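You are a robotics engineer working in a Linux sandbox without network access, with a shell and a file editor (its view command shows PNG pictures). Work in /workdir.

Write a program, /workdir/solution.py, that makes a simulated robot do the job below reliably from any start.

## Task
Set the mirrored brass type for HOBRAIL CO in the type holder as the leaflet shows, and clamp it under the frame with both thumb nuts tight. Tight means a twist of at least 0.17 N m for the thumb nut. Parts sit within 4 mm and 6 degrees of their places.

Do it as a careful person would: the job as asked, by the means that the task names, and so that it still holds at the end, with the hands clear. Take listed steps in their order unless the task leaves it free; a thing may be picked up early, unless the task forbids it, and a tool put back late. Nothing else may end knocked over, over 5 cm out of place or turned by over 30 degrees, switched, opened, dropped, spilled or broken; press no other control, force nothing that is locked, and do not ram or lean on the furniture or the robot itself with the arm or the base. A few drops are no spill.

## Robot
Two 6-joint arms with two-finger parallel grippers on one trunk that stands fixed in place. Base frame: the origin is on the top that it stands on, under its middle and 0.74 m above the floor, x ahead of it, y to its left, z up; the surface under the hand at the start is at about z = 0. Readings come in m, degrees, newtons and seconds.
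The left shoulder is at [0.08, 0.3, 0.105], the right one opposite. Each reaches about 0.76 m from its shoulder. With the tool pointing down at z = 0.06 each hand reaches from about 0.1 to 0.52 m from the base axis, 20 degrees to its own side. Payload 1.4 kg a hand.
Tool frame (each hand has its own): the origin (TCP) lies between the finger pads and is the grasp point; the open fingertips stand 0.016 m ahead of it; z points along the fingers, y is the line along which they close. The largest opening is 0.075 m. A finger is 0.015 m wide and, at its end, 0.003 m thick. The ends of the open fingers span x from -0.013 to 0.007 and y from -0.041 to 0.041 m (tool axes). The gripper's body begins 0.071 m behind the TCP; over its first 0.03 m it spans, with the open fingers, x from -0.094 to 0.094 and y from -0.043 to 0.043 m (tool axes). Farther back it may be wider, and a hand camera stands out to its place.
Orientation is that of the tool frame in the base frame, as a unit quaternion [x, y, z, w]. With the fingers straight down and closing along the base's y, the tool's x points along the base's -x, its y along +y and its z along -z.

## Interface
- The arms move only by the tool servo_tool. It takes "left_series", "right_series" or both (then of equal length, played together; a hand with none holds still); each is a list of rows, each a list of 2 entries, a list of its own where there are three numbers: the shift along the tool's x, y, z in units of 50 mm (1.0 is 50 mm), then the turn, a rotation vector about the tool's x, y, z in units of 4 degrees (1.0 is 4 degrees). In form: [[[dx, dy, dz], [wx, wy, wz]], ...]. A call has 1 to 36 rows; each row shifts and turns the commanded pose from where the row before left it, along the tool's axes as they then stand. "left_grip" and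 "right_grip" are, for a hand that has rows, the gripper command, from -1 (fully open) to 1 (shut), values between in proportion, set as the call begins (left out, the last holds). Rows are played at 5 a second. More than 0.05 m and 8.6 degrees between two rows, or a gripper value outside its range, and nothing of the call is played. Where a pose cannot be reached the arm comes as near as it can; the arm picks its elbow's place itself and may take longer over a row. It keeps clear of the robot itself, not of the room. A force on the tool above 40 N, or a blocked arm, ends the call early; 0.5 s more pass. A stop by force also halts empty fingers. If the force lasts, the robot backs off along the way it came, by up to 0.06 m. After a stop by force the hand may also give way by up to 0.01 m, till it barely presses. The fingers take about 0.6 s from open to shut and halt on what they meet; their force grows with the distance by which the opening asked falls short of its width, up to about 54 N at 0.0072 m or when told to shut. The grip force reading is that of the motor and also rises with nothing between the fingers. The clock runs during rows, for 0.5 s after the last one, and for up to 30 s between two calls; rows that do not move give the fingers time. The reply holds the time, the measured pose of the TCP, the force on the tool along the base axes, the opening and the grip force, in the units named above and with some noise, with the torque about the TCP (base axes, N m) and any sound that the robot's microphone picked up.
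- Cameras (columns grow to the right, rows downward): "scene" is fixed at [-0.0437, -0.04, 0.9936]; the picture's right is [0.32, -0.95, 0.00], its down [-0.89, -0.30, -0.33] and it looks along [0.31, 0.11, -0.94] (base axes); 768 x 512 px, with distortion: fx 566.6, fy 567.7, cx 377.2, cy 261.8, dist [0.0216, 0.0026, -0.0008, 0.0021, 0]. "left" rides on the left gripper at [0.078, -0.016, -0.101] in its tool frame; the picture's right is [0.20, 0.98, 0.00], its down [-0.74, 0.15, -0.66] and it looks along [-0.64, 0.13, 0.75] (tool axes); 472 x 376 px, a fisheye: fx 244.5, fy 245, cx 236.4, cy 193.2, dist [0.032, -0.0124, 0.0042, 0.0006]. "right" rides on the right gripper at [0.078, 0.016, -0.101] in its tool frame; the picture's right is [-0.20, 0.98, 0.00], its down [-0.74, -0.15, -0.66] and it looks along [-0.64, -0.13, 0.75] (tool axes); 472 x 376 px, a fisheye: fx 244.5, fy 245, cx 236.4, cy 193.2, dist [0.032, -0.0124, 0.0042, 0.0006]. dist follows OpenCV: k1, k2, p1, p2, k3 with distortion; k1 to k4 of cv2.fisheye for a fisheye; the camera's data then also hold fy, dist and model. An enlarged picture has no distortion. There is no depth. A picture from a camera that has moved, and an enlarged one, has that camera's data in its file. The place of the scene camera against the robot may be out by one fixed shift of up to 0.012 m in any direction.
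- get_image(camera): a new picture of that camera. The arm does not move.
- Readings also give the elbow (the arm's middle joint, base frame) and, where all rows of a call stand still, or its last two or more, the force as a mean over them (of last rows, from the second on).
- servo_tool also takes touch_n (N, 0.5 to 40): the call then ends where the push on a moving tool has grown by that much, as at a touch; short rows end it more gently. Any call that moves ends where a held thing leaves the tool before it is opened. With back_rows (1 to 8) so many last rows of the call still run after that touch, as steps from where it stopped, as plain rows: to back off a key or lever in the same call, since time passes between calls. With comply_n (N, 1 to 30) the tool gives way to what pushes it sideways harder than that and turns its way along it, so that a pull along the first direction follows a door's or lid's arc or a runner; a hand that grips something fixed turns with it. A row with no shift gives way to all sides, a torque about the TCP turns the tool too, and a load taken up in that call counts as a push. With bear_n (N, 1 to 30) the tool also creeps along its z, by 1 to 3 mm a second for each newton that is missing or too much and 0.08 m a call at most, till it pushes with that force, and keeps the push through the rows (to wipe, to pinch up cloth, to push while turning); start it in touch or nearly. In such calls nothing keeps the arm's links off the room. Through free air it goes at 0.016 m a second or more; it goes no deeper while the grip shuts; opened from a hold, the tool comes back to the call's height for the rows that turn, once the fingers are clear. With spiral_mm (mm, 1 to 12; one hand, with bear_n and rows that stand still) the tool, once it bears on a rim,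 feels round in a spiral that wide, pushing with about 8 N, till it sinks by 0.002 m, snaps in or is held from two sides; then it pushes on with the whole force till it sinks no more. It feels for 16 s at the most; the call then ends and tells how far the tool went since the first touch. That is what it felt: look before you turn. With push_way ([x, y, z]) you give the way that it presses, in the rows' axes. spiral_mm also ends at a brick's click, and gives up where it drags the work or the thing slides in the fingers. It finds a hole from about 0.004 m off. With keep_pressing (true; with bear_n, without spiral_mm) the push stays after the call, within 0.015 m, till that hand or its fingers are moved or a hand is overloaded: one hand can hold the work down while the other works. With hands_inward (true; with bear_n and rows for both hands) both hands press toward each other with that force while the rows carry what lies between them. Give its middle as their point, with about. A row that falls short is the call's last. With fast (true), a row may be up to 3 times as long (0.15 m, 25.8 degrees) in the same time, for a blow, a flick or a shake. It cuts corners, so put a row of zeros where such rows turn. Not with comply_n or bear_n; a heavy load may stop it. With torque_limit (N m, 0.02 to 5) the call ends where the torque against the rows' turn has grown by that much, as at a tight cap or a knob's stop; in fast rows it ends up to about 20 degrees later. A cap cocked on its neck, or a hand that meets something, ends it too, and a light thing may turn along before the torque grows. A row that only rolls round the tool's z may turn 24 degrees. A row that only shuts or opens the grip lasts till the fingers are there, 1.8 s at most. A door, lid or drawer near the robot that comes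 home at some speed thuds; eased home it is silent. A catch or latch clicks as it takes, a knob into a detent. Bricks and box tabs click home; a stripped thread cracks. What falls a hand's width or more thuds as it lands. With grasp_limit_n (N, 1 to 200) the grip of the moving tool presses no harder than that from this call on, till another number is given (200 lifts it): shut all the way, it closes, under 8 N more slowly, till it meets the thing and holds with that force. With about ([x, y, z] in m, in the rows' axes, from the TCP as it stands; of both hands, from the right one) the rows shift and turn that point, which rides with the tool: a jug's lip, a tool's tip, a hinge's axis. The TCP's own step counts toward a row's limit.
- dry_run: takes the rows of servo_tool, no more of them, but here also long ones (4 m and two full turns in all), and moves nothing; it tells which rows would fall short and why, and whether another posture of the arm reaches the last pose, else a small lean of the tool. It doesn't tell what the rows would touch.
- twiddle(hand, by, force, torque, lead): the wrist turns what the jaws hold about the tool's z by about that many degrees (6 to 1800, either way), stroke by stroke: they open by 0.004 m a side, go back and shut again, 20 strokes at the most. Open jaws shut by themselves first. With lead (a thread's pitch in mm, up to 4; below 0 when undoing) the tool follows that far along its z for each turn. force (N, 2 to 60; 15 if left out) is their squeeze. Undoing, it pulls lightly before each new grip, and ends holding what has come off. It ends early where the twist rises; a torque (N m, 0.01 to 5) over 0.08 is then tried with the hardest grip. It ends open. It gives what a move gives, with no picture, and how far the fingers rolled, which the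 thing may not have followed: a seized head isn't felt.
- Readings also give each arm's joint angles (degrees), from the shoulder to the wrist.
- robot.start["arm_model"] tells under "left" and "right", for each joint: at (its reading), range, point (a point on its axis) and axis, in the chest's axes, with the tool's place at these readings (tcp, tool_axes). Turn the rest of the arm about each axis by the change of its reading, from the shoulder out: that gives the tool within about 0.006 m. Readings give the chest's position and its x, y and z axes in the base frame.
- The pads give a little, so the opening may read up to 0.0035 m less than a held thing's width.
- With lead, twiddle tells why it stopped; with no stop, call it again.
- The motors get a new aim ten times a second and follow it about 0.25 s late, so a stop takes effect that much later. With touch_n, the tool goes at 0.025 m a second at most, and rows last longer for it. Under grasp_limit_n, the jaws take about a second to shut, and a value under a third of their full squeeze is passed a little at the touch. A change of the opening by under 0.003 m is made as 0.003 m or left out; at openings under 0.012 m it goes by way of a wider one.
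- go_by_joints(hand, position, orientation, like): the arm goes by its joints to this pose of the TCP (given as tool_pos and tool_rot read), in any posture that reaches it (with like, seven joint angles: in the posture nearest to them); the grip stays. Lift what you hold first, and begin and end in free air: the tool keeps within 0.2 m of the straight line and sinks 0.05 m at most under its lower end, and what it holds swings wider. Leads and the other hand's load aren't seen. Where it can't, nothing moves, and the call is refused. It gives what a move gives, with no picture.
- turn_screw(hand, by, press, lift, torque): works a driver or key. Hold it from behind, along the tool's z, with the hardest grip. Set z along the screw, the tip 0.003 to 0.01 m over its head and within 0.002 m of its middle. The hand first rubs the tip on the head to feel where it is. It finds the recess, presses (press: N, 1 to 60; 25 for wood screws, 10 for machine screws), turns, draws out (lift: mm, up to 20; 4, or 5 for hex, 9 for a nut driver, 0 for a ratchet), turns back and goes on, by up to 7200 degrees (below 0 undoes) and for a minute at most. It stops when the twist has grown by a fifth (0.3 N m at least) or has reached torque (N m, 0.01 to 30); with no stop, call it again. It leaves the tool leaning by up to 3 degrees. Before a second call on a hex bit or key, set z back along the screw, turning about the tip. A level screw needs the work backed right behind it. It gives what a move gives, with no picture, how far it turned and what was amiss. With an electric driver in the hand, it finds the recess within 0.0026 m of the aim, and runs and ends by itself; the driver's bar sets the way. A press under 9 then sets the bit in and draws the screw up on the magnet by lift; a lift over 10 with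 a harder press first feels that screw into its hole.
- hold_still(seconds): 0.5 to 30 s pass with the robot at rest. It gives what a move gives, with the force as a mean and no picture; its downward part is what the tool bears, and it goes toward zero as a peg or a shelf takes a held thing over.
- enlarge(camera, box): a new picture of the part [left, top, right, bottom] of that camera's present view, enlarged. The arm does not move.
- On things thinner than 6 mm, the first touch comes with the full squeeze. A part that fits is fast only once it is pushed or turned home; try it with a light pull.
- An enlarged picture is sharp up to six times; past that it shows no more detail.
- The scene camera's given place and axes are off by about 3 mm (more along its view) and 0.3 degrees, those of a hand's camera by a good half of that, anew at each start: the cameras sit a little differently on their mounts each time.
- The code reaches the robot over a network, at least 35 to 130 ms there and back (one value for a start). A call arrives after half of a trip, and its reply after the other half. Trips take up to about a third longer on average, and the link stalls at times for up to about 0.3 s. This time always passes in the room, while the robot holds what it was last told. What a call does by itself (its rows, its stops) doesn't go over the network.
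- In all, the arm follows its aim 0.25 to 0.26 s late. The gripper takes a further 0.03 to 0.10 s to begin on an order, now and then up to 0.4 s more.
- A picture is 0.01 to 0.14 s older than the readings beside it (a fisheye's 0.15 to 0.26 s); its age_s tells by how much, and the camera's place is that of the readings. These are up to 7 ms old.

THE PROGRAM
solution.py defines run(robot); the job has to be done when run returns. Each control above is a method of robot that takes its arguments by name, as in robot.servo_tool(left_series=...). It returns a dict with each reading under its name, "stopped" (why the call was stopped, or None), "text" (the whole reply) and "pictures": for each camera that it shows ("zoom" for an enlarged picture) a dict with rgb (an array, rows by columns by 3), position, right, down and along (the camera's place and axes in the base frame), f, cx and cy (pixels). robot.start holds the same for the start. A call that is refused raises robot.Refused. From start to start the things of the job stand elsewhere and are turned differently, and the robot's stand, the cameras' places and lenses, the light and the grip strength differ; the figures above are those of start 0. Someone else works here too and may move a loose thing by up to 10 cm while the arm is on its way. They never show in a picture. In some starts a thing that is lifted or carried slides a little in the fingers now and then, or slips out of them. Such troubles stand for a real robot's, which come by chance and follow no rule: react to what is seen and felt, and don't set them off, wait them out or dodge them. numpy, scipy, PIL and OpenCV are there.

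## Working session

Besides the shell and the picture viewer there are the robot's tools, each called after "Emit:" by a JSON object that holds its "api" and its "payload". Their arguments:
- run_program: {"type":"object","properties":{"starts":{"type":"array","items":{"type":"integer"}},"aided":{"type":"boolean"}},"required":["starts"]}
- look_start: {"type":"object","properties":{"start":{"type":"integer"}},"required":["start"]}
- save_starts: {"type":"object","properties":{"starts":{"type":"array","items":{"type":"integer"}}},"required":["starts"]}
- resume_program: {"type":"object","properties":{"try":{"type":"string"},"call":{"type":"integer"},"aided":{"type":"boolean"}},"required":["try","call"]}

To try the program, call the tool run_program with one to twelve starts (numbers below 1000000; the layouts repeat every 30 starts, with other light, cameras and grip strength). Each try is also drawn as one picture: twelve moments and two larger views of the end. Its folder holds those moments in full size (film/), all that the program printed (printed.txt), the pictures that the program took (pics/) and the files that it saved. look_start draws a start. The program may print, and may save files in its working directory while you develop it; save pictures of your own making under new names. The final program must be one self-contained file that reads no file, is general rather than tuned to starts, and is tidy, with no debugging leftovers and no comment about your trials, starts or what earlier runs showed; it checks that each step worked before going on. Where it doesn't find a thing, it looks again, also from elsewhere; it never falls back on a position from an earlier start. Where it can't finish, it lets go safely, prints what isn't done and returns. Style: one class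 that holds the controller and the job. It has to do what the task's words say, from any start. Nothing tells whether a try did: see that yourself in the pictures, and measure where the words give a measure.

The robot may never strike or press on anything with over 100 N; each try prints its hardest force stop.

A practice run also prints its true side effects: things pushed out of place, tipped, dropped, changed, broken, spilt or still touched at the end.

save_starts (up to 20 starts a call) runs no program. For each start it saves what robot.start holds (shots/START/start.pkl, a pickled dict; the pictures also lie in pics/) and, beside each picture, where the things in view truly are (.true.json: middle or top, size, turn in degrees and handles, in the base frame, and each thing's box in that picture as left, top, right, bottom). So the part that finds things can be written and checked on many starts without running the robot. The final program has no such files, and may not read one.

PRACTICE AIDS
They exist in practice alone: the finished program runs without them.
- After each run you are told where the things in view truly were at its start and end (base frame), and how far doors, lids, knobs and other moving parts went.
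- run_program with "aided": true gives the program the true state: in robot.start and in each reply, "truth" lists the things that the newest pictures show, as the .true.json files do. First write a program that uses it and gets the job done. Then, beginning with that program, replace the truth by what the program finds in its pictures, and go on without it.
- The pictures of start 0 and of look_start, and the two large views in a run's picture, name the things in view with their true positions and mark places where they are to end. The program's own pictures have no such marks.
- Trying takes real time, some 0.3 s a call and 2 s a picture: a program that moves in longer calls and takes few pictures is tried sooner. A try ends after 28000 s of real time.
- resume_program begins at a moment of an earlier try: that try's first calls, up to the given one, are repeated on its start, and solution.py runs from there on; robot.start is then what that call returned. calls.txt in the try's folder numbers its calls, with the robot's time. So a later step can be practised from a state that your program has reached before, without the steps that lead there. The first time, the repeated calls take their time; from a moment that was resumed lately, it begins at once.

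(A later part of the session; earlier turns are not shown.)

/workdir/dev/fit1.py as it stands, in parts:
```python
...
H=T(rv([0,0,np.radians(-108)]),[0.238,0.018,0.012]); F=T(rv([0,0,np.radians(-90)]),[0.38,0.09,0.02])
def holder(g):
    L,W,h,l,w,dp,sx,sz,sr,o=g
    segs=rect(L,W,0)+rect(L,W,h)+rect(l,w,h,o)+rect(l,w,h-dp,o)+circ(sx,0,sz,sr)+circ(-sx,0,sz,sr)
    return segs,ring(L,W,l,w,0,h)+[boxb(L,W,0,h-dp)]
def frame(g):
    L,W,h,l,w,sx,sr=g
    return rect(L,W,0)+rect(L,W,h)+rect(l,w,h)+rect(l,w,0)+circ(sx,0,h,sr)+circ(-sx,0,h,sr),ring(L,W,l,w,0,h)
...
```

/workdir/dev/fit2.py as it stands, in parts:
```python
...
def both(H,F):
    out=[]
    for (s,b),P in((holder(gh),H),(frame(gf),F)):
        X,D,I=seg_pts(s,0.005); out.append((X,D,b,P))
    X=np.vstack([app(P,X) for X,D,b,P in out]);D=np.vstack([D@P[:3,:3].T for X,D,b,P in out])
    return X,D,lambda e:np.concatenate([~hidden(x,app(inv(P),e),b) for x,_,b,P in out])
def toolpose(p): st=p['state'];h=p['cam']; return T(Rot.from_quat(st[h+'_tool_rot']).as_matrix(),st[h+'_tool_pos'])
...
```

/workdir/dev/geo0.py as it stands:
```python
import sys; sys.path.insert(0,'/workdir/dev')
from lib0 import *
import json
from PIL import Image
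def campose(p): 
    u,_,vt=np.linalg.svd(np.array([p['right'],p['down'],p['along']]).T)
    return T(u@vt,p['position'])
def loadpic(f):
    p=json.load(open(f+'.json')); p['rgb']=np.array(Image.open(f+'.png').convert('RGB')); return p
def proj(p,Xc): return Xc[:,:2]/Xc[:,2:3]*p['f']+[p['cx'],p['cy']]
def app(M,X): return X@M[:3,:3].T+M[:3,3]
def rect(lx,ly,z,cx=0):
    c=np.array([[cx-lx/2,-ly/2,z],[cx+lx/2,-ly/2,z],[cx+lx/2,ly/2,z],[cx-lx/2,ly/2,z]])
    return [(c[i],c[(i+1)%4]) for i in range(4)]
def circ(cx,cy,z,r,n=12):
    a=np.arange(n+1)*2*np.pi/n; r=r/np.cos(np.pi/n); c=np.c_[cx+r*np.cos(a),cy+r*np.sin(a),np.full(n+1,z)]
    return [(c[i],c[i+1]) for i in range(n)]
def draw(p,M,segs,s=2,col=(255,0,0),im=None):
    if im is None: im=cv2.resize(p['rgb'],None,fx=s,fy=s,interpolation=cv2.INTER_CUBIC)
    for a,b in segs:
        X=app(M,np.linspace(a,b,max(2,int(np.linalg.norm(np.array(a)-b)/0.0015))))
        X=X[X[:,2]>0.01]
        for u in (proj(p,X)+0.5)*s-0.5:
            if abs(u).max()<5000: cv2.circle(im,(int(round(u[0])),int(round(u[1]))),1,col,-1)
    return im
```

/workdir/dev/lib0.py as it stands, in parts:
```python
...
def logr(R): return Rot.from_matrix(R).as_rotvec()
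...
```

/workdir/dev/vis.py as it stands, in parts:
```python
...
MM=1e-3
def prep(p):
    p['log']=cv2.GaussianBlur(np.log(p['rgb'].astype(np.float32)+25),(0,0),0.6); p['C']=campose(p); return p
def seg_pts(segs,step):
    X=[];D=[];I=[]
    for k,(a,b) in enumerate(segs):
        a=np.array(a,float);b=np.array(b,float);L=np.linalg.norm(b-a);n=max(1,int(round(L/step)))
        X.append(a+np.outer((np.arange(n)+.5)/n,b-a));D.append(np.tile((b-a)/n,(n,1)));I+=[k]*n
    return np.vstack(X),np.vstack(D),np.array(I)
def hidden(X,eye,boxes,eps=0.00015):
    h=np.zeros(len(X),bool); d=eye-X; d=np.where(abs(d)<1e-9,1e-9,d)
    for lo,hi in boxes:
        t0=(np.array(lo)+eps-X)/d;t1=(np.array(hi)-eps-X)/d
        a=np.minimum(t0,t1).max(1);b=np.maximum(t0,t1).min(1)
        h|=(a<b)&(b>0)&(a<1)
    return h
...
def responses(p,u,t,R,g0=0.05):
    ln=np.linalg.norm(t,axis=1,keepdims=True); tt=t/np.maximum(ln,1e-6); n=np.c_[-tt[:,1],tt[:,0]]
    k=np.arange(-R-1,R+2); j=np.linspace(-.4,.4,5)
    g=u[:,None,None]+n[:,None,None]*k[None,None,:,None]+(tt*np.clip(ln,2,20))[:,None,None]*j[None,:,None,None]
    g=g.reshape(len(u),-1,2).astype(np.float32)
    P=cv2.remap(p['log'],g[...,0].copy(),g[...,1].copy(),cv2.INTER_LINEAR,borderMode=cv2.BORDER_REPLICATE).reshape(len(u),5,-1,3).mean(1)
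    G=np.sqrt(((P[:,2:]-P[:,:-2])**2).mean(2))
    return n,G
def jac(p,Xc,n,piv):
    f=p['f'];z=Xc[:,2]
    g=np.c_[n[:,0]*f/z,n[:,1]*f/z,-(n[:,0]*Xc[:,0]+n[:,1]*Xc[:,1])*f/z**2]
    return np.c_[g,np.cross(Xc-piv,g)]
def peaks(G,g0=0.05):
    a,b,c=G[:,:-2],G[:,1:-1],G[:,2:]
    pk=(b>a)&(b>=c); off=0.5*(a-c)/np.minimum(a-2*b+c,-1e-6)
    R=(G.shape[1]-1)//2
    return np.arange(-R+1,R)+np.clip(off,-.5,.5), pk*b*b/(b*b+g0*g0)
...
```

View /workdir/dev/a.png

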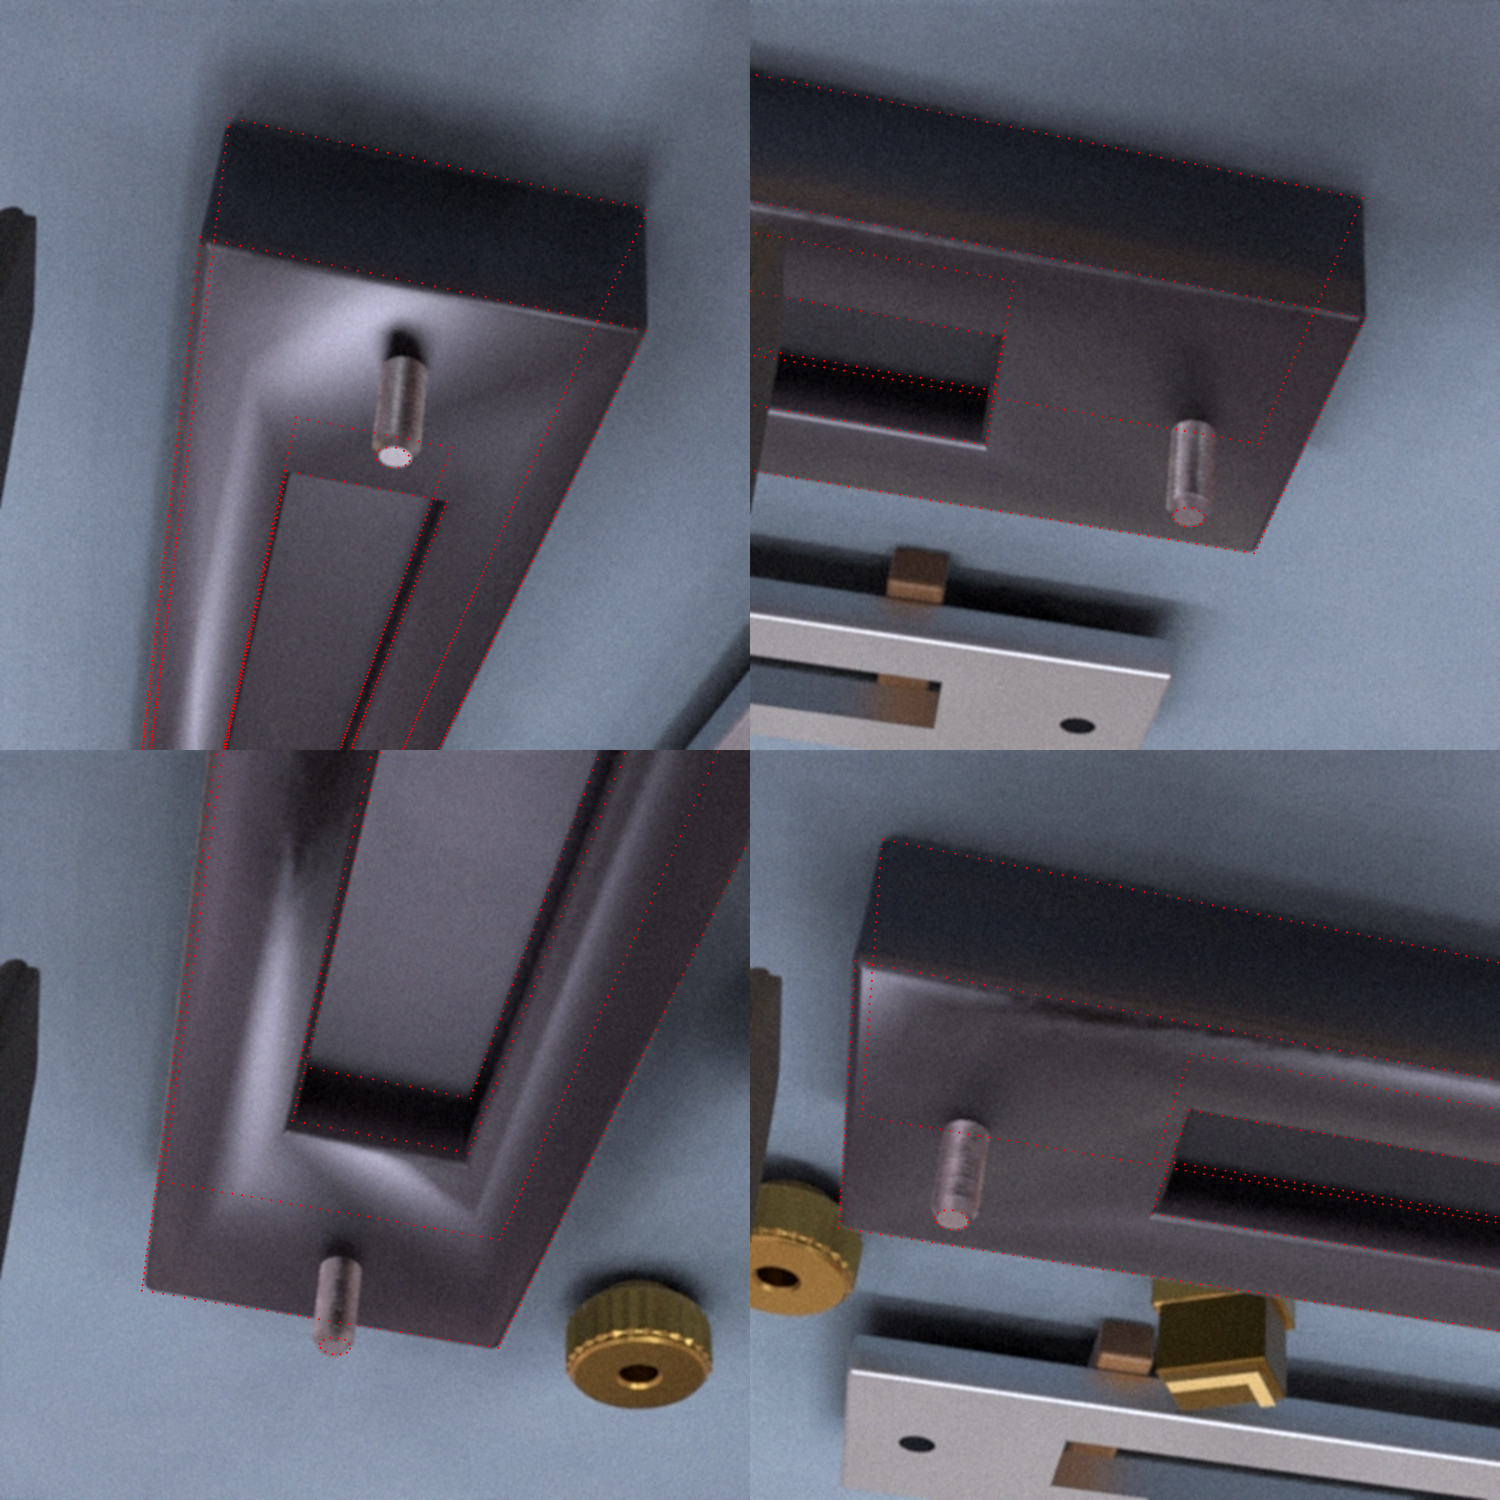

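```bash
cd /workdir; cat > dev/fit4.py <<'EOF'
from vis import *
import fit2
from fit2 import holder,frame,toolpose
np.set_printoptions(precision=2,suppress=True,linewidth=200)
gh=np.array([261,55.3,21.5,174.4,23.4,9.9,114.8,36,2.05,0.])*MM; gf=np.array([257,49.4,8,174.9,20.2,114.8,3.1])*MM
fit2.gh=gh;fit2.gf=gf
if __name__=='__main__':
  for s in (11,4,3):
    d=pickle.load(open(f'runs/007_start{s}/log.pkl','rb')); L=d['log'];H,F,out=pickle.load(open(f'dev/fit_{s}.pkl','rb'))
    # joint refinement: per-pose camera + holder planar pose, wide and mid pictures together
    items=[(i,M) for i,M,sc,A,piv in out if L[i]['tag']=='mid']
    for i,M in items: prep(L[i]);prep(L[i-1])
    Ms=[M for i,M in items]; mods=[]
    for (sg,b) in (holder(gh),frame(gf)):
        X,D,I=seg_pts(sg,.004); mods.append((X,D,b))
    for it,sig in enumerate([3,2.5,2,2,1.5,1.5,1.2,1,1,1,.8,.8]):
        N=3+6*len(items);Hs=np.eye(N)*1e3;bs=np.zeros(N);q=[]
        for j,(i,_) in enumerate(items):
            piv=app(inv(L[i]['C']),toolpose(L[i])[:3,3]); ww=[]
            for p in (L[i],L[i-1]):
                for k,((X,D,b),P) in enumerate(zip(mods,(H,F))):
                    M=Ms[j]@P; Xc=app(M,X); ok=(Xc[:,2]>.03)&~hidden(X,inv(M)[:3,3],b); u=proj(p,np.where(ok[:,None],Xc,1)); ok&=(u>3).all(1)&(u<468).all(1)
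                    ok&=(Xc[:,1]/Xc[:,2]<-.05)|(abs(Xc[:,0]/Xc[:,2])>.8)
                    if ok.sum()<3: continue
                    Xc=Xc[ok];u=u[ok];t=proj(p,Xc+D[ok]@M[:3,:3].T)-u
                    n,G=responses(p,u,t,9);dd,ss=peaks(G); w=ss*np.exp(-dd*dd/2/sig**2);W=w.sum(1);r=(w*dd).sum(1)/(W+1e-9);W=W/(W+.15);ww.append(W)
                    Jp=jac(p,Xc,n,piv); Jo=jac(p,Xc,n,M[:3,3]); Jh=np.c_[Jo[:,:3]@Ms[j][:3,:2],Jo[:,3:]@Ms[j][:3,2]]*(k==0)
                    Jm=np.c_[Jh,Jp]; ix=np.r_[0,1,2,3+6*j+np.arange(6)]; Hs[np.ix_(ix,ix)]+=(Jm.T*W)@Jm; bs[ix]+=(Jm.T*W)@r
            q.append(np.concatenate(ww).mean())
        dl=np.linalg.solve(Hs,bs); H=T(rv([0,0,dl[2]])@H[:3,:3],H[:3,3]+[dl[0],dl[1],0])
        for j,(i,_) in enumerate(items):
            pv=app(inv(L[i]['C']),toolpose(L[i])[:3,3]);e=dl[3+6*j:9+6*j];R=rv(e[3:]);Ms[j]=T(R,pv-R@pv+e[:3])@Ms[j]
    print(s,H[:3,3]*1000,np.degrees(np.arctan2(H[1,0],H[0,0])))
    res=[]
    for j,(i,_) in enumerate(items):
        p=L[i];h=p['cam'];tool=toolpose(p);true=inv(Ms[j])@inv(p['C'])@tool; arm=Arm(d['model'][h],np.array([0,0,.105])); qq=np.radians(np.array(p['state'][h+'_joint angles'])[J])
        e=np.r_[true[:3,3]-tool[:3,3],logr(true[:3,:3]@tool[:3,:3].T)]; Jm=arm.fk(qq,True)[1]
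        res.append(dict(h=h,q=qq,e=e,J=Jm,sc=q[j],tool=tool,A=Hs[3+6*j:9+6*j,3+6*j:9+6*j],Rc=p['C'][:3,:3]))
        if s==11: print(h,round(q[j],2),'e',e[:3]*1000,np.degrees(e[3:]),'dq',np.degrees(np.linalg.solve(Jm,e)),np.degrees(qq).round())
    pickle.dump(res,open(f'dev/err_{s}.pkl','wb'))
EOF
python3 dev/fit4.py
```

```text
11 [274.29  90.08  12.  ] -89.93786342363268
left 0.79 e [ 1.22  7.06 -4.04] [ 1.25 -0.11  1.66] dq [-0.33 -0.02  1.01  0.06  0.68  1.33] [  62.   18.   85.   77.   90. -108.]
left 0.77 e [-0.62  1.81 -3.7 ] [1.11 1.28 1.33] dq [-0.02  1.15 -0.79  1.06  0.61  1.21] [ 32.  13.  93.  58.  78. -38.]
left 0.79 e [-1.73  4.6  -2.78] [0.57 0.26 1.37] dq [-0.38 -0.12  0.78 -0.14  0.35  1.  ] [  32.   -3.  110.   73.   90. -106.]
left 0.83 e [-0.6   4.49 -2.13] [0.93 0.36 1.59] dq [-0.32  0.4   0.08  0.34  0.57  1.28] [ 34.  16.  91.  73.  90. -81.]
left 0.74 e [ 0.67  3.05 -0.63] [1.09 0.88 1.27] dq [-0.37  0.79 -0.69  1.22  0.48  0.91] [ 30.   2. 108.  71.  90.  78.]
left 0.8 e [ 1.1   0.92 -2.42] [1.2  0.82 1.42] dq [-0.04  1.38 -1.3   1.18  0.73  1.37] [26. 27. 74. 78. 90. 10.]
left 0.81 e [-1.16  4.83 -0.56] [0.67 0.05 1.48] dq [-0.55 -0.31  0.57  0.2   0.48  0.93] [ 39.   2. 106.  73.  90. -28.]
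left 0.74 e [ 1.41  4.95 -2.88] [0.53 0.26 1.43] dq [-0.49  0.08  0.45  0.22  0.45  0.87] [ 45.  30.  72.  62. 103.  38.]
left 0.76 e [-1.92  5.78  0.6 ] [-0.07  1.32  0.74] dq [-1.54  0.28 -0.41  1.4  -0.67 -0.73] [ 23.  -9. 114.  69.  83. -50.]
left 0.78 e [-0.87  1.85 -1.67] [0.78 0.32 1.48] dq [-0.05  0.42 -0.1   0.27  0.6   1.43] [ 23.  29.  69.  82.  90. -51.]
left 0.75 e [-0.95  2.39 -0.87] [1.43 0.32 1.79] dq [ 0.02  0.55 -0.22  0.64  1.07  1.83] [ 29.   9. 102.  70.  90. -10.]
left 0.82 e [-2.44  2.69 -1.73] [1.02 0.45 1.29] dq [0.14 0.04 0.39 0.16 0.8  1.42] [ 24.  12.  89.  77.  80. -83.]
left 0.75 e [-0.59  2.6  -2.44] [1.34 0.28 1.88] dq [ 0.09  0.53 -0.    0.46  1.21  1.79] [ 38.   4. 103.  63.  89.  -5.]
left 0.78 e [-2.15  1.18 -1.62] [0.25 1.03 1.4 ] dq [-0.06  0.29 -0.02  0.32  0.35  1.38] [  2.   7.  97.  70.  71. -74.]
left 0.78 e [-2.09  2.98 -4.94] [ 1.24 -1.35  1.78] dq [ 0.53 -0.97  2.43 -1.81  1.82  2.29] [ 37.  13.  89.  78.  89. -34.]
left 0.75 e [-0.6   1.32 -1.58] [0.93 0.39 1.37] dq [ 0.01  0.51 -0.15  0.34  0.73  1.39] [ 21.  18.  84.  78.  90. -20.]
left 0.76 e [-0.58  2.63 -2.09] [1.2  0.11 1.81] dq [-0.06  0.    0.44  0.1   1.07  1.75] [ 21.  -7. 112.  75.  90.  36.]
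left 0.79 e [ 3.62  5.37 -4.21] [1.35 1.01 1.63] dq [-0.74  1.22 -0.92  1.32  0.46  0.88] [ 37.  23.  79.  77.  90. 100.]
left 0.72 e [-1.07 -1.3   1.33] [1.45 1.48 1.97] dq [ 0.57  1.7  -2.15  2.63  0.97  2.44] [ 27.   4. 107.  60.  95.  30.]
left 0.82 e [-0.71  4.86 -2.36] [0.97 0.51 1.75] dq [-0.35  0.26  0.23  0.23  0.57  1.4 ] [ 34.  15.  94.  70.  80. -83.]
left 0.78 e [-2.89  1.78 -4.36] [ 1.46 -0.44  1.53] dq [ 0.9  -0.38  1.42 -1.08  1.69  2.32] [ 29.  -4. 114.  65.  81. -56.]
left 0.76 e [ 0.97  2.58 -2.98] [1.08 0.91 1.54] dq [-0.33  1.42 -1.15  1.06  0.5   1.2 ] [ 30.  25.  82.  72.  90. -36.]
left 0.8 e [ 3.19  6.   -2.79] [0.29 0.46 1.15] dq [-1.05 -0.43  1.3  -0.37 -0.2   0.09] [54. 24. 79. 78. 90. 76.]
left 0.8 e [-0.96  1.54 -2.28] [1.15 0.54 1.14] dq [ 0.14  0.8  -0.38  0.57  0.8   1.27] [ 26.  21.  86.  73.  90. -58.]
left 0.78 e [ 2.41  5.88 -3.  ] [0.95 0.13 1.39] dq [-0.78 -0.04  0.77  0.08  0.53  0.61] [49. 19. 86. 75. 90. 46.]
left 0.77 e [ 0.3   1.54 -2.79] [1.2  0.71 1.35] dq [-0.11  1.28 -1.03  1.05  0.5   1.24] [ 39.  26.  72.  82.  90. -41.]
right 0.76 e [ 6.22 -7.02 -4.27] [-2.08  0.01 -2.37] dq [-0.88  0.84 -0.44  1.31  1.17  1.49] [56. 37. 60. 83. 90. 61.]
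right 0.76 e [ 5.59 -5.4  -2.14] [-1.94  0.64 -2.31] dq [-0.74  1.86 -2.56  2.46  1.05  1.57] [41. 37. 61. 82. 90. 62.]
right 0.82 e [ 5.51 -6.61 -1.74] [-2.54  2.98 -1.76] dq [-2.16  3.11 -2.93  3.59 -1.07 -0.42] [ 56.  14.  94.  72.  90. -22.]
right 0.76 e [-1.35 -5.23 -0.72] [-2.21  1.87 -2.01] dq [-0.11  1.8  -2.8   3.15  1.11  1.88] [ 32.  31.  66.  77.  71. -73.]
right 0.72 e [ 7.17 -5.68 -0.18] [-1.43  1.43 -2.13] dq [-1.52  1.83 -2.52  2.68 -0.21  0.61] [51. 30. 68. 83. 89. 61.]
right 0.77 e [ 0.34 -4.89 -3.98] [-1.88  2.17 -2.06] dq [-0.43  3.07 -4.8   4.28  0.44  1.6 ] [ 42.  43.  46.  74.  79. -34.]
right 0.78 e [ 0.05 -8.6  -1.57] [-3.09  0.66 -2.4 ] dq [-0.22  1.22 -1.09  2.24  1.72  2.11] [ 48.  15.  93.  69.  80. -68.]
right 0.79 e [-0.23 -5.97 -2.46] [-2.53  1.93 -1.86] dq [-0.29  2.03 -2.69  3.37  0.97  1.45] [ 41.  25.  75.  68.  74. -56.]
right 0.72 e [ 6.33 -8.28 -2.86] [-1.66 -0.37 -2.65] dq [-0.97  0.62 -0.15  1.37  1.17  1.75] [ 61.  20.  86.  72. 109.  85.]
right 0.77 e [ 6.5  -6.89 -3.22] [-1.74  1.08 -2.3 ] dq [-1.    2.1  -2.9   2.77  0.62  1.3 ] [41. 40. 56. 84. 90. 88.]
right 0.75 e [  1.72 -10.3   -3.97] [-3.28 -0.06 -2.41] dq [-0.31  1.01 -0.4   1.98  1.8   1.96] [ 62.  23.  83.  68.  82. -52.]
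right 0.79 e [-4.54 -4.06  0.58] [-4.33 -1.87 -3.05] dq [ 1.76  0.63 -0.42  1.25  4.52  4.74] [ 42.  35.  64.  80.  89. -87.]
right 0.75 e [ 3.27 -6.98 -0.26] [-2.11  0.43 -2.51] dq [-0.84  1.15 -1.45  2.36  0.61  1.67] [62. 38. 63. 80. 90. -2.]
right 0.78 e [-9.04 -7.97  0.47] [-2.71 -4.61 -2.09] dq [ 2.37 -4.29  7.04 -4.25  5.1   4.48] [  43.   25.   74.   81.   90. -113.]
right 0.74 e [ 2.74 -8.72  0.68] [-2.87  1.73 -2.15] dq [-0.97  2.59 -4.24  4.88  0.29  1.16] [ 57.  33.  60.  79.  84. -35.]
right 0.74 e [-0.85 -7.96 -1.86] [-2.91  1.11 -2.08] dq [-0.14  1.22 -1.68  2.55  1.49  2.  ] [ 42.  35.  65.  78.  70. -84.]
right 0.74 e [ 7.49 -7.64 -0.38] [-1.74  1.38 -2.3 ] dq [-1.62  1.39 -1.88  2.71 -0.01  0.68] [52. 22. 88. 71. 90. 99.]
right 0.74 e [ 2.71 -4.97 -1.73] [-1.27 -0.08 -2.24] dq [-0.39  0.5  -0.43  0.91  1.24  1.73] [40. 31. 69. 73. 98. 47.]
right 0.82 e [  0.97 -11.64  -2.68] [-2.48  0.01 -2.47] dq [-0.45  0.32  0.31  1.4   1.42  2.03] [  55.   20.   84.   76.   90. -108.]
right 0.74 e [ 2.93 -4.63 -2.12] [-1.72  2.08 -1.88] dq [-0.86  2.78 -3.79  3.68  0.04  1.03] [43. 31. 67. 72. 89. -8.]
right 0.77 e [  3.53 -11.21  -3.65] [-2.6   0.13 -2.55] dq [-0.75  0.76 -0.12  1.78  0.94  1.8 ] [ 66.  26.  76.  78.  90. -89.]
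right 0.76 e [ 4.31 -3.76 -1.6 ] [-1.09  1.12 -2.22] dq [-0.7   2.19 -3.17  2.7   0.42  1.5 ] [36. 35. 61. 77. 97. 48.]
right 0.77 e [  1.02 -10.54  -2.15] [-2.58  0.66 -2.45] dq [-0.73  0.77 -0.35  1.66  1.19  1.77] [ 48.  12. 100.  70.  81. -95.]
right 0.76 e [ 4.74 -3.26 -0.73] [-1.66  1.63 -2.07] dq [-0.81  3.19 -4.75  3.87  0.28  1.26] [39. 38. 59. 83. 90. 22.]
right 0.79 e [ 3.68 -4.79 -0.62] [-2.37  0.47 -2.73] dq [-0.58  2.15 -3.15  3.07  1.22  2.16] [48. 40. 58. 82. 90. 12.]
right 0.77 e [-1.07 -7.27 -1.35] [-2.85  1.34 -1.95] dq [-0.14  1.33 -1.69  2.57  1.36  1.91] [ 39.  26.  76.  79.  71. -88.]
4 [275.74  61.11  12.  ] 72.91922074834633
3 [221.3  -53.07  12.  ] -90.04530899844254
```

```bash
cd /workdir; cat > dev/fit5.py <<'EOF'
from fit4 import *
def basis(arm,q,tool,sagj=(1,2,3)):
    M,Jm=arm.fk(q,True); R=tool[:3,:3]
    cols=[Jm[:,i] for i in range(6)]
    # gravity lever of hand about each joint
    for i in sagj: cols.append(Jm[:,i]*(-Jm[2,i])/0.3)
    for i in range(3): cols.append(np.r_[R[:,i],0,0,0])
    for i in range(3): cols.append(np.r_[0,0,0,R[:,i]])
    for i in range(3): cols.append(np.eye(6)[i])
    return np.array(cols).T
sd=np.r_[[.03]*6,[.02]*3,[.002]*3,[.004]*3,[.001]*3]
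def apply(tool,e): return T(rv(e[3:])@tool[:3,:3],tool[:3,3]+e[:3])
def solve(res,arm):
    w=np.ones(len(res)); Bs=[basis(arm,r['q'],r['tool']) for r in res]; S=np.diag(1/np.array([.001]*3+[.005]*3))
    for it in range(10):
        A=np.diag(1/sd**2);b=np.zeros(len(sd))
        for B,r,ww in zip(Bs,res,w): A+=ww*(S@B).T@(S@B);b+=ww*(S@B).T@(S@r['e'])
        th=np.linalg.solve(A,b); rr=np.array([r['e']-B@th for B,r in zip(Bs,res)]); w=1/(1+((rr@S)**2).sum(1)/6)**2
    return th,rr
def refine(pics,M,mods,piv,sigs):
    for sig in sigs:
        Hs=np.eye(6)*1e3;bs=np.zeros(6);ww=[]
        for p in pics:
            for (X,D,b),P in mods:
                Mo=M@P; Xc=app(Mo,X); ok=(Xc[:,2]>.03)&~hidden(X,inv(Mo)[:3,3],b); u=proj(p,np.where(ok[:,None],Xc,1)); ok&=(u>3).all(1)&(u<468).all(1)
                ok&=(Xc[:,1]/Xc[:,2]<-.12)|(abs(Xc[:,0]/Xc[:,2])>.8)
                if ok.sum()<3: continue
                Xc=Xc[ok];u=u[ok];t=proj(p,Xc+D[ok]@Mo[:3,:3].T)-u
                n,G=responses(p,u,t,9);dd,ss=peaks(G); w=ss*np.exp(-dd*dd/2/sig**2);W=w.sum(1);r=(w*dd).sum(1)/(W+1e-9);W=W/(W+.15);ww.append(W)
                Jp=jac(p,Xc,n,piv);Hs+=(Jp.T*W)@Jp;bs+=(Jp.T*W)@r
        e=np.linalg.solve(Hs,bs);R=rv(e[3:]);M=T(R,piv-R@piv+e[:3])@M
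    return M,np.concatenate(ww).mean(),Hs
if __name__=='__main__':
  for s,Hp in ((11,(274.29,90.08,-89.94)),(4,(275.74,61.11,72.92)),(3,(221.3,-53.07,-90.05))):
    d=pickle.load(open(f'runs/007_start{s}/log.pkl','rb')); L=d['log'];H,F,out=pickle.load(open(f'dev/fit_{s}.pkl','rb'))
    H=T(rv([0,0,np.radians(Hp[2])]),[Hp[0]*MM,Hp[1]*MM,.012])
    res=pickle.load(open(f'dev/err_{s}.pkl','rb')); idx=[i for i,*_ in out if L[i]['tag']=='mid']
    mods=[]
    for (sg,b),P in ((holder(gh),H),(frame(gf),F)):
        X,D,I=seg_pts(sg,.004); mods.append(((X,D,b),P))
    for r,i in zip(res,idx): r['i']=i
    for h in('left','right'):
        arm=Arm(d['model'][h],np.array([0,0,.105])); rs=[r for r in res if r['h']==h]
        for rnd in range(2):
            th,rr=solve(rs,arm)
            for r in rs:
                p=prep(L[r['i']]);p2=prep(L[r['i']-1]);tool=r['tool']; true=apply(tool,basis(arm,r['q'],tool)@th); M=inv(true@inv(tool)@p['C']); piv=app(inv(p['C']),tool[:3,3])
                M,sc,A=refine([p,p2],M,mods,piv,[2.5,2,2,1.5,1.5,1.5,1.2,1.2,1,1,1,1,.8,.8]); true=inv(M)@inv(p['C'])@tool
                r['e']=np.r_[true[:3,3]-tool[:3,3],logr(true[:3,:3]@tool[:3,:3].T)]; r['sc']=sc
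        th,rr=solve(rs,arm)
        print(s,h,'off',np.degrees(th[:6]),'sag',np.degrees(th[6:9]),'mount',th[9:12]/MM,np.degrees(th[12:15]),'base',th[15:]/MM)
        print('   mad',1.48*np.median(abs(rr[:,:3]),0)/MM,1.48*np.degrees(np.median(abs(rr[:,3:]),0)))
        if s==11:
            for k,(r,x) in enumerate(zip(rs,rr)): print('     ',r['i'],round(r['sc'],2),x[:3]/MM,np.degrees(x[3:]),'dq',np.degrees(np.linalg.solve(r['J'],x)),'moved',np.degrees(r['q']-rs[k-1]['q']).round())
    pickle.dump(res,open(f'dev/err2_{s}.pkl','wb'))
EOF
python3 dev/fit5.py
```

```text
11 left off [-0.22 -0.45  0.5   0.19  0.61  1.22] sag [0.43 0.19 0.05] mount [-1.17 -0.01 -0.12] [-0.16  0.03 -0.02] base [ 1.05 -0.23  0.07]
   mad [1.01 1.25 0.81] [0.29 0.36 0.27]
      1 0.79 [ 0.44  1.75 -1.29] [0.3  0.06 0.19] dq [-0.15  0.01  0.28  0.01  0.09  0.04] moved [ 23.  -8.  14.  -5.  -1. -67.]
      3 0.78 [ 0.47 -1.43 -0.48] [ 0.22  0.58 -0.29] dq [ 0.09  0.84 -1.01  0.81 -0.17 -0.17] moved [-30.  -4.   8. -19. -12.  70.]
      5 0.79 [ 0.18  0.17 -0.98] [-0.15 -0.23 -0.03] dq [-0.06 -0.23  0.45 -0.5  -0.01 -0.09] moved [ -0. -16.  17.  15.  12. -68.]
      7 0.83 [ 1.25  0.59 -0.04] [0.01 0.2  0.13] dq [-0.25  0.33 -0.44  0.27 -0.11 -0.12] moved [  2.  19. -19.   0.   0.  25.]
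      9 0.77 [-0.19  1.3   1.46] [ 0.06  0.26 -0.23] dq [-0.25  0.06 -0.37  0.57 -0.08 -0.48] moved [ -4. -15.  17.  -2.  -0. 159.]
      11 0.8 [ 0.79 -1.9  -0.22] [ 0.13  0.37 -0.06] dq [ 0.19  0.78 -1.04  0.64 -0.04  0.12] moved [ -4.  25. -34.   8.   0. -68.]
      13 0.81 [-0.66  1.86  0.47] [-0.23 -0.05  0.06] dq [-0.31 -0.53  0.4  -0.05 -0.15 -0.25] moved [ 13. -25.  32.  -5.  -0. -39.]
      15 0.74 [-0.41  1.08  1.01] [-0.33 -0.1  -0.18] dq [-0.13 -0.61  0.74 -0.49 -0.24 -0.26] moved [  6.  28. -33. -11.  13.  67.]
      17 0.8 [-1.58  0.61  0.26] [ 0.03 -0.41 -0.19] dq [ 0.16 -0.72  0.55 -0.19  0.19 -0.05] moved [-22. -39.  41.   7. -20. -89.]
      19 0.8 [ 0.41 -0.78  0.55] [-0.21 -0.15  0.  ] dq [ 0.02 -0.04 -0.11 -0.07 -0.14  0.03] moved [ -0.  38. -45.  13.   7.  -1.]
      21 0.76 [-0.17 -0.08  0.38] [0.36 0.26 0.36] dq [ 0.08  0.35 -0.41  0.46  0.19  0.45] moved [  6. -20.  33. -12.   0.  40.]
      23 0.83 [-0.15 -0.5   0.57] [ 0.   -0.08 -0.25] dq [ 0.11 -0.06 -0.05  0.06  0.03 -0.14] moved [ -5.   4. -13.   7. -10. -73.]
      25 0.77 [-0.66 -0.36 -0.3 ] [ 0.41 -0.1   0.28] dq [ 0.33  0.09 -0.03  0.09  0.48  0.54] moved [ 14.  -8.  14. -14.   8.  78.]
      27 0.79 [ 1.84 -1.72  1.48] [ 0.24  0.16 -0.42] dq [ 0.42  0.6  -1.03  0.61  0.23 -0.03] moved [-35.   3.  -6.   6. -17. -68.]
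      29 0.8 [-1.7   0.07 -3.51] [ 0.27 -1.52  0.31] dq [ 0.71 -1.3   2.35 -2.11  1.14  1.01] moved [35.  6. -8.  8. 18. 40.]
      31 0.77 [-0.6  -0.81  0.1 ] [-0.19 -0.49 -0.04] dq [ 0.16 -0.56  0.63 -0.59 -0.    0.12] moved [-17.   5.  -5.   0.   1.  13.]
      33 0.76 [-0.7  -0.09 -0.51] [ 0.2  -0.37  0.33] dq [ 0.25 -0.41  0.41 -0.26  0.32  0.59] moved [  1. -24.  28.  -3.  -0.  56.]
      35 0.8 [ 1.96  0.42 -0.46] [0.18 0.52 0.12] dq [-0.3   0.81 -1.03  0.74 -0.17 -0.19] moved [ 16.  30. -33.   2.  -0.  64.]
      37 0.74 [-0.87 -1.5   0.66] [ 0.28 -0.14  0.15] dq [ 0.5  -0.02 -0.14  0.22  0.4   0.6 ] moved [-10. -19.  27. -16.   5. -70.]
      39 0.83 [1.18 0.88 0.07] [-0.09  0.11  0.27] dq [-0.3   0.16 -0.23  0.11 -0.14 -0.03] moved [   6.   10.  -13.    9.  -14. -114.]
      41 0.79 [-0.91 -0.57 -1.56] [ 0.39 -0.52 -0.14] dq [ 0.61 -0.36  0.71 -0.69  0.63  0.42] moved [ -5. -19.  20.  -5.   1.  27.]
      43 0.76 [ 2.   -0.32 -1.  ] [0.04 0.61 0.07] dq [-0.23  1.   -1.18  0.72 -0.27 -0.15] moved [  1.  30. -32.   7.   9.  20.]
      45 0.81 [ 0.16  3.07 -0.54] [-1.42  0.22 -0.67] dq [-0.72 -1.47  2.32 -1.87 -1.   -1.4 ] moved [ 24.  -2.  -3.   6.  -0. 112.]
      47 0.79 [ 0.78 -1.42 -0.25] [ 0.15  0.17 -0.34] dq [ 0.19  0.46 -0.55  0.31  0.06 -0.15] moved [ -28.   -3.    7.   -5.    0. -133.]
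      49 0.77 [ 0.59  2.44 -0.63] [-0.19  0.29  0.01] dq [-0.49 -0.28  0.57 -0.24 -0.35 -0.48] moved [ 23.  -2.   0.   2.  -0. 104.]
      51 0.78 [ 0.78 -1.3  -0.75] [ 0.06  0.67 -0.07] dq [-0.08  0.93 -1.16  0.79 -0.38 -0.15] moved [-10.   8. -15.   7.   0. -87.]
11 right off [-0.38  1.19 -0.76  1.82  1.32  1.97] sag [-0.23  0.02  0.09] mount [-1.96  0.65 -0.15] [-0.25  0.14  0.03] base [1.28 0.23 0.31]
   mad [0.96 2.22 1.22] [0.38 0.72 0.37]
      79 0.78 [ 0.14 -1.66 -1.11] [-0.07  0.07 -0.03] dq [-0.15 -0.31  0.76 -0.36 -0.02 -0.12] moved [ 16.  11. -15.   4.  19. 149.]
      81 0.75 [0.94 1.06 0.7 ] [ 0.05 -0.01  0.06] dq [ 0.02  0.4  -0.8   0.37 -0.03 -0.05] moved [-15.   0.   0.  -0.   0.   1.]
      83 0.86 [-0.25 -3.66 -1.92] [-0.29 -1.43  3.92] dq [ 0.85 -1.42  2.22 -1.35  1.38 -3.05] moved [ 16. -23.  34. -10.  -0. -85.]
      85 0.78 [0.67 2.52 1.74] [-0.12  0.16  0.46] dq [ 0.25  0.86 -1.74  1.14 -0.01 -0.23] moved [-25.  17. -28.   5. -19. -50.]
      87 0.74 [-0.01  0.06 -0.22] [-0.25 -0.35 -0.22] dq [ 0.17 -0.06  0.07 -0.04  0.42  0.4 ] moved [ 19.  -1.   2.   6.  18. 133.]
      89 0.8 [ 0.08  1.34 -0.85] [0.27 0.73 0.49] dq [-0.15  0.98 -1.55  1.02 -0.85 -0.43] moved [ -9.  14. -22.  -9. -10. -95.]
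      91 0.77 [ 0.52 -2.16 -0.46] [-0.29  0.05  0.14] dq [-0.22 -0.02  0.14  0.2   0.14 -0.38] moved [  6. -28.  47.  -5.   1. -34.]
      93 0.82 [0.09 0.55 0.02] [-0.17  0.42  0.64] dq [-0.03  0.65 -0.98  0.95 -0.28 -0.65] moved [ -7.  10. -18.  -0.  -7.  12.]
      95 0.73 [-0.61 -2.92 -1.02] [0.61 0.59 0.14] dq [-0.52 -0.95  1.49 -1.01 -0.83 -0.68] moved [ 20.  -5.  11.   4.  35. 141.]
      97 0.77 [1.57 0.98 0.28] [0.29 0.64 0.08] dq [-0.28  1.   -1.64  0.93 -0.64 -0.35] moved [-20.  20. -31.  11. -19.   3.]
      99 0.68 [ 1.25 -1.82 -0.29] [0.64 0.91 0.71] dq [-0.77 -0.34  0.49 -0.1  -1.24 -1.38] moved [  21.  -17.   27.  -16.   -8. -140.]
      101 0.82 [-6.65  5.76  3.33] [-3.32 -4.79 -1.49] dq [ 3.41 -1.59  2.73 -2.52  5.74  4.82] moved [-19.  12. -19.  12.   7. -35.]
      103 0.76 [-0.19 -1.91 -0.59] [ 0.12 -0.18 -0.29] dq [-0.09 -0.74  1.32 -0.76  0.1   0.2 ] moved [19.  2. -1. -0.  1. 85.]
      105 0.8 [-12.46   1.16   2.15] [-0.33 -7.45  0.39] dq [ 3.7  -7.66 11.81 -9.34  5.33  3.34] moved [ -18.  -12.   11.    2.    0. -111.]
      107 0.7 [ 1.04 -4.07  0.58] [1.79 0.83 1.22] dq [-1.07 -2.09  3.09 -1.85 -1.99 -2.03] moved [ 14.   7. -14.  -3.  -6.  77.]
      109 0.77 [-0.25  0.3   0.41] [-0.23 -0.09  0.16] dq [ 0.14  0.13 -0.33  0.29  0.23 -0.02] moved [-15.   3.   5.  -1. -14. -49.]
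      111 0.74 [ 0.49 -0.78  2.91] [-0.11  1.07 -0.27] dq [-0.48  0.53 -1.28  1.5  -0.77 -0.22] moved [  9. -13.  24.  -7.  20. 183.]
      113 0.74 [-1.22  1.17  0.6 ] [ 0.34 -0.67  0.18] dq [ 0.31 -0.85  1.17 -1.04  0.19  0.1 ] moved [-11.   9. -19.   2.   8. -52.]
      115 0.83 [-0.37 -3.02 -1.35] [ 0.17 -0.08 -0.1 ] dq [-0.24 -0.78  1.36 -0.77 -0.03 -0.15] moved [  14.  -12.   15.    4.   -7. -155.]
      117 0.75 [ 1.46  0.52 -0.3 ] [0.21 1.08 0.67] dq [-0.42  1.12 -1.67  1.22 -1.07 -0.92] moved [-12.  11. -17.  -5.  -1. 101.]
      119 0.78 [ 1.09 -3.14 -2.59] [-0.04  0.55 -0.21] dq [-0.55 -0.31  0.96 -0.39 -0.49 -0.34] moved [ 23.  -5.   9.   7.   1. -81.]
      121 0.76 [0.78 2.56 0.8 ] [0.51 0.26 0.24] dq [-0.    0.55 -1.04  0.39 -0.59 -0.17] moved [-30.   9. -15.  -1.   8. 136.]
      123 0.7 [ 1.21  1.28 -0.86] [ 0.02  0.22 -0.21] dq [-0.1   0.53 -0.46  0.04 -0.18  0.1 ] moved [  13.  -23.   39.   -8.  -17. -143.]
      125 0.76 [2.3  1.83 0.98] [0.38 0.96 0.33] dq [-0.32  1.6  -2.72  1.64 -0.9  -0.64] moved [-10.  27. -41.  13.   9. 117.]
      127 0.8 [ 0.55 -0.01  0.96] [-0.12 -0.13 -0.37] dq [-0.02  0.12 -0.43  0.31  0.17  0.35] moved [ 10.   2.  -1.  -1.   0. -10.]
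      129 0.8 [-0.63  1.08  0.71] [-0.48 -0.25  0.07] dq [ 0.42  0.13 -0.39  0.24  0.53  0.37] moved [  -9.  -14.   18.   -3.  -19. -100.]
4 left off [-1.3   1.02 -1.76  3.06 -1.06  1.3 ] sag [0.54 0.09 0.34] mount [ 2.42 -0.42 -2.33] [ 0.14  0.03 -0.02] base [0.82 0.1  0.39]
   mad [1.18 2.19 2.35] [0.83 0.52 0.23]
4 right off [ 1.76 -2.43  2.06 -3.44 -0.18  3.51] sag [ 0.75  0.3  -0.25] mount [-1.62 -0.96  1.26] [ 0.1  -0.01  0.07] base [-1.81 -0.3  -0.49]
   mad [1.67 3.6  1.59] [0.45 0.51 0.21]
3 left off [ 0.63  1.08 -1.22  1.21  3.52 -0.09] sag [-0.32  0.77  0.55] mount [ 2.19  0.59 -1.77] [-0.09  0.17 -0.  ] base [ 1.24 -0.89  0.38]
   mad [0.81 1.64 1.23] [0.38 0.86 0.35]
3 right off [ 0.94  0.48  0.2  -0.32  1.54 -0.12] sag [0.05 0.3  0.29] mount [ 0.44  0.41 -1.01] [-0.02  0.07 -0.01] base [-0.13  0.97  0.11]
   mad [1.32 0.84 0.7 ] [0.24 0.52 0.2 ]
```

```bash
cd /workdir; cat > dev/fit6.py <<'EOF'
from fit5 import *
L=pickle.load(open('runs/006_start1/log.pkl','rb'))['log']
H=T(rv([0,0,np.radians(-108)]),[0.238,0.018,0.012]); F=T(rv([0,0,np.radians(-90)]),[0.38,0.09,0.02])
X,D,vis=fit2.both(H,F); S=[prep(p) for p in L if p['tag']=='step']
p=S[0];tool=toolpose(p);piv=app(inv(p['C']),tool[:3,3]);mount=inv(tool)@p['C']
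M,sc,o=fit(p,X,D,vis,inv(p['C']),np.diag([.006]*3+[.04]*3)**2,piv,stages=(20,8,3))
g0=cv2.cvtColor(p['rgb'],cv2.COLOR_RGB2GRAY)
# track the left hole, window corner and nut hole by optical flow
pts=cv2.goodFeaturesToTrack(g0[:380],25,.02,15)
def onplane(p,C,u,z):
    d=np.c_[(u-[p['cx'],p['cy']])/p['f'],np.ones(len(u))]@C[:3,:3].T; return C[:3,3]+d*((z-C[2,3])/d[:,2])[:,None]
E=inv(M)@inv(p['C']); P0=onplane(p,E@p['C'],pts[:,0],.028)
for q in S:
    g=cv2.cvtColor(q['rgb'],cv2.COLOR_RGB2GRAY); u,st,er=cv2.calcOpticalFlowPyrLK(g0,g,pts,None,winSize=(15,15))
    P=onplane(q,E@q['C'],u[:,0],.028); t=q['C']@inv(mount)
    print((t[:3,3]-tool[:3,3])/MM,'unread',-np.median(P-P0,0)[:2]/MM,np.array(q['state']['left_joint angles'])[J])
EOF
python3 dev/fit6.py
```

```text
[-0.  0.  0.] unread [-0. -0.] [ 28.5  20.9  92.2  67.   90.2 -61.6]
[-0.02 -0.08  0.08] unread [0.02 0.1 ] [ 28.5  20.9  92.1  67.   90.3 -61.6]
[0.24 0.44 0.08] unread [ 0.03 -0.03] [ 28.4  20.9  92.1  67.   90.3 -61.7]
[0.24 0.43 0.08] unread [ 0.02 -0.02] [ 28.4  20.9  92.1  67.   90.3 -61.6]
[ 1.15 -0.04  0.26] unread [-0.09  0.1 ] [ 28.4  21.1  91.9  67.   90.3 -61.7]
[ 1.16 -0.04  0.26] unread [-0.04  0.14] [ 28.4  21.1  91.9  67.   90.3 -61.7]
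[ 1.53 -0.22 -0.45] unread [-0.08  0.15] [ 28.4  21.3  91.8  67.   90.3 -61.6]
[ 1.54 -0.13 -0.34] unread [-0.08  0.37] [ 28.4  21.3  91.8  67.   90.3 -61.7]
[ 1.54 -0.02 -0.45] unread [-0.02  0.22] [ 28.4  21.3  91.8  67.   90.3 -61.7]
[ 1.55  0.07 -0.45] unread [-0.07  0.16] [ 28.4  21.3  91.8  67.   90.3 -61.7]
[ 1.1  -0.09 -0.7 ] unread [0.09 0.54] [ 28.4  21.3  91.9  67.   90.3 -61.7]
[ 1.09 -0.09 -0.7 ] unread [0.05 0.54] [ 28.4  21.3  91.9  67.   90.3 -61.7]
[ 0.39  0.68 -1.47] unread [ 1.03 -0.53] [ 28.4  21.2  92.   67.   90.3 -61.7]
[-0.28  0.44 -1.96] unread [0.01 0.85] [ 28.5  21.1  92.4  66.9  90.3 -61.7]
[-0.5   0.52 -1.34] unread [0.38 0.67] [ 28.5  21.   92.4  66.9  90.3 -61.7]
[-0.51  0.42 -1.44] unread [0.36 0.75] [ 28.5  21.   92.4  66.9  90.3 -61.7]
[-1.18  1.24 -1.34] unread [0.18 0.44] [ 28.5  20.9  92.6  66.9  90.3 -61.7]
[-1.17  1.44 -1.34] unread [0.15 0.25] [ 28.4  20.9  92.6  66.9  90.3 -61.7]
[-1.28  1.67 -1.46] unread [0.08 0.16] [ 28.4  20.9  92.6  66.9  90.3 -61.7]
[-1.28  1.67 -1.47] unread [0.12 0.18] [ 28.4  20.9  92.6  66.9  90.3 -61.7]
[-1.3   3.2  -1.79] unread [-0.16  0.15] [ 28.2  20.7  92.9  66.8  90.3 -61.9]
[-2.05  1.84 -1.88] unread [ 0.35 -2.72] [ 28.3  20.7  92.9  66.8  90.3 -61.9]
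[-1.63  3.12 -1.91] unread [0.25 0.19] [ 28.2  20.7  92.9  66.8  90.3 -61.9]
[-1.6   2.42 -1.75] unread [0.19 0.95] [ 28.3  20.7  92.9  66.8  90.3 -61.9]
[-1.59  2.42 -1.74] unread [0.22 0.94] [ 28.3  20.7  92.9  66.8  90.3 -61.9]
[-1.65  2.34 -1.67] unread [0.34 0.95] [ 28.4  20.7  92.9  66.8  90.3 -61.9]
[-1.66  2.22 -1.55] unread [0.3  1.15] [ 28.3  20.7  92.9  66.8  90.3 -61.9]
[-1.57  1.05 -0.87] unread [0.68 2.04] [ 28.5  20.7  92.7  66.9  90.3 -61.7]
[-1.36  1.25 -0.97] unread [0.53 1.75] [ 28.4  20.7  92.7  66.8  90.3 -61.8]
[-0.86  0.47 -0.17] unread [0.56 1.35] [ 28.5  20.7  92.5  66.9  90.3 -61.6]
[-0.76  0.37 -0.27] unread [0.48 1.35] [ 28.5  20.7  92.5  66.8  90.3 -61.6]
[-0.81  0.4   0.3 ] unread [0.53 1.39] [ 28.5  20.7  92.4  67.   90.3 -61.6]
[-0.8   0.39  0.31] unread [0.51 1.32] [ 28.5  20.7  92.4  67.   90.3 -61.6]
[-0.94  0.7   1.1 ] unread [0.32 1.18] [ 28.5  20.7  92.2  67.2  90.3 -61.6]
[-0.94  0.7   1.1 ] unread [0.36 1.13] [ 28.5  20.7  92.2  67.2  90.3 -61.6]
[-0.93  0.69  1.11] unread [0.37 1.12] [ 28.5  20.7  92.2  67.2  90.3 -61.6]
[-0.63  0.33  1.37] unread [0.47 1.25] [ 28.5  20.7  92.1  67.2  90.3 -61.6]
[-0.59  0.42  1.39] unread [0.43 1.22] [ 28.5  20.7  92.2  67.2  90.3 -61.6]
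[-0.59  0.42  1.39] unread [0.42 1.13] [ 28.5  20.7  92.1  67.2  90.3 -61.6]
[-0.81 -0.13  1.43] unread [0.7  1.71] [ 28.6  20.7  92.2  67.1  90.3 -61.6]
[-0.69  0.09  1.43] unread [0.56 1.37] [ 28.5  20.7  92.2  67.1  90.3 -61.6]
[ 0.03 -0.05  1.27] unread [0.29 1.27] [ 28.5  20.7  92.2  67.   90.3 -61.6]
[ 0.03 -0.05  1.26] unread [0.27 1.33] [ 28.5  20.7  92.2  67.   90.3 -61.6]
```

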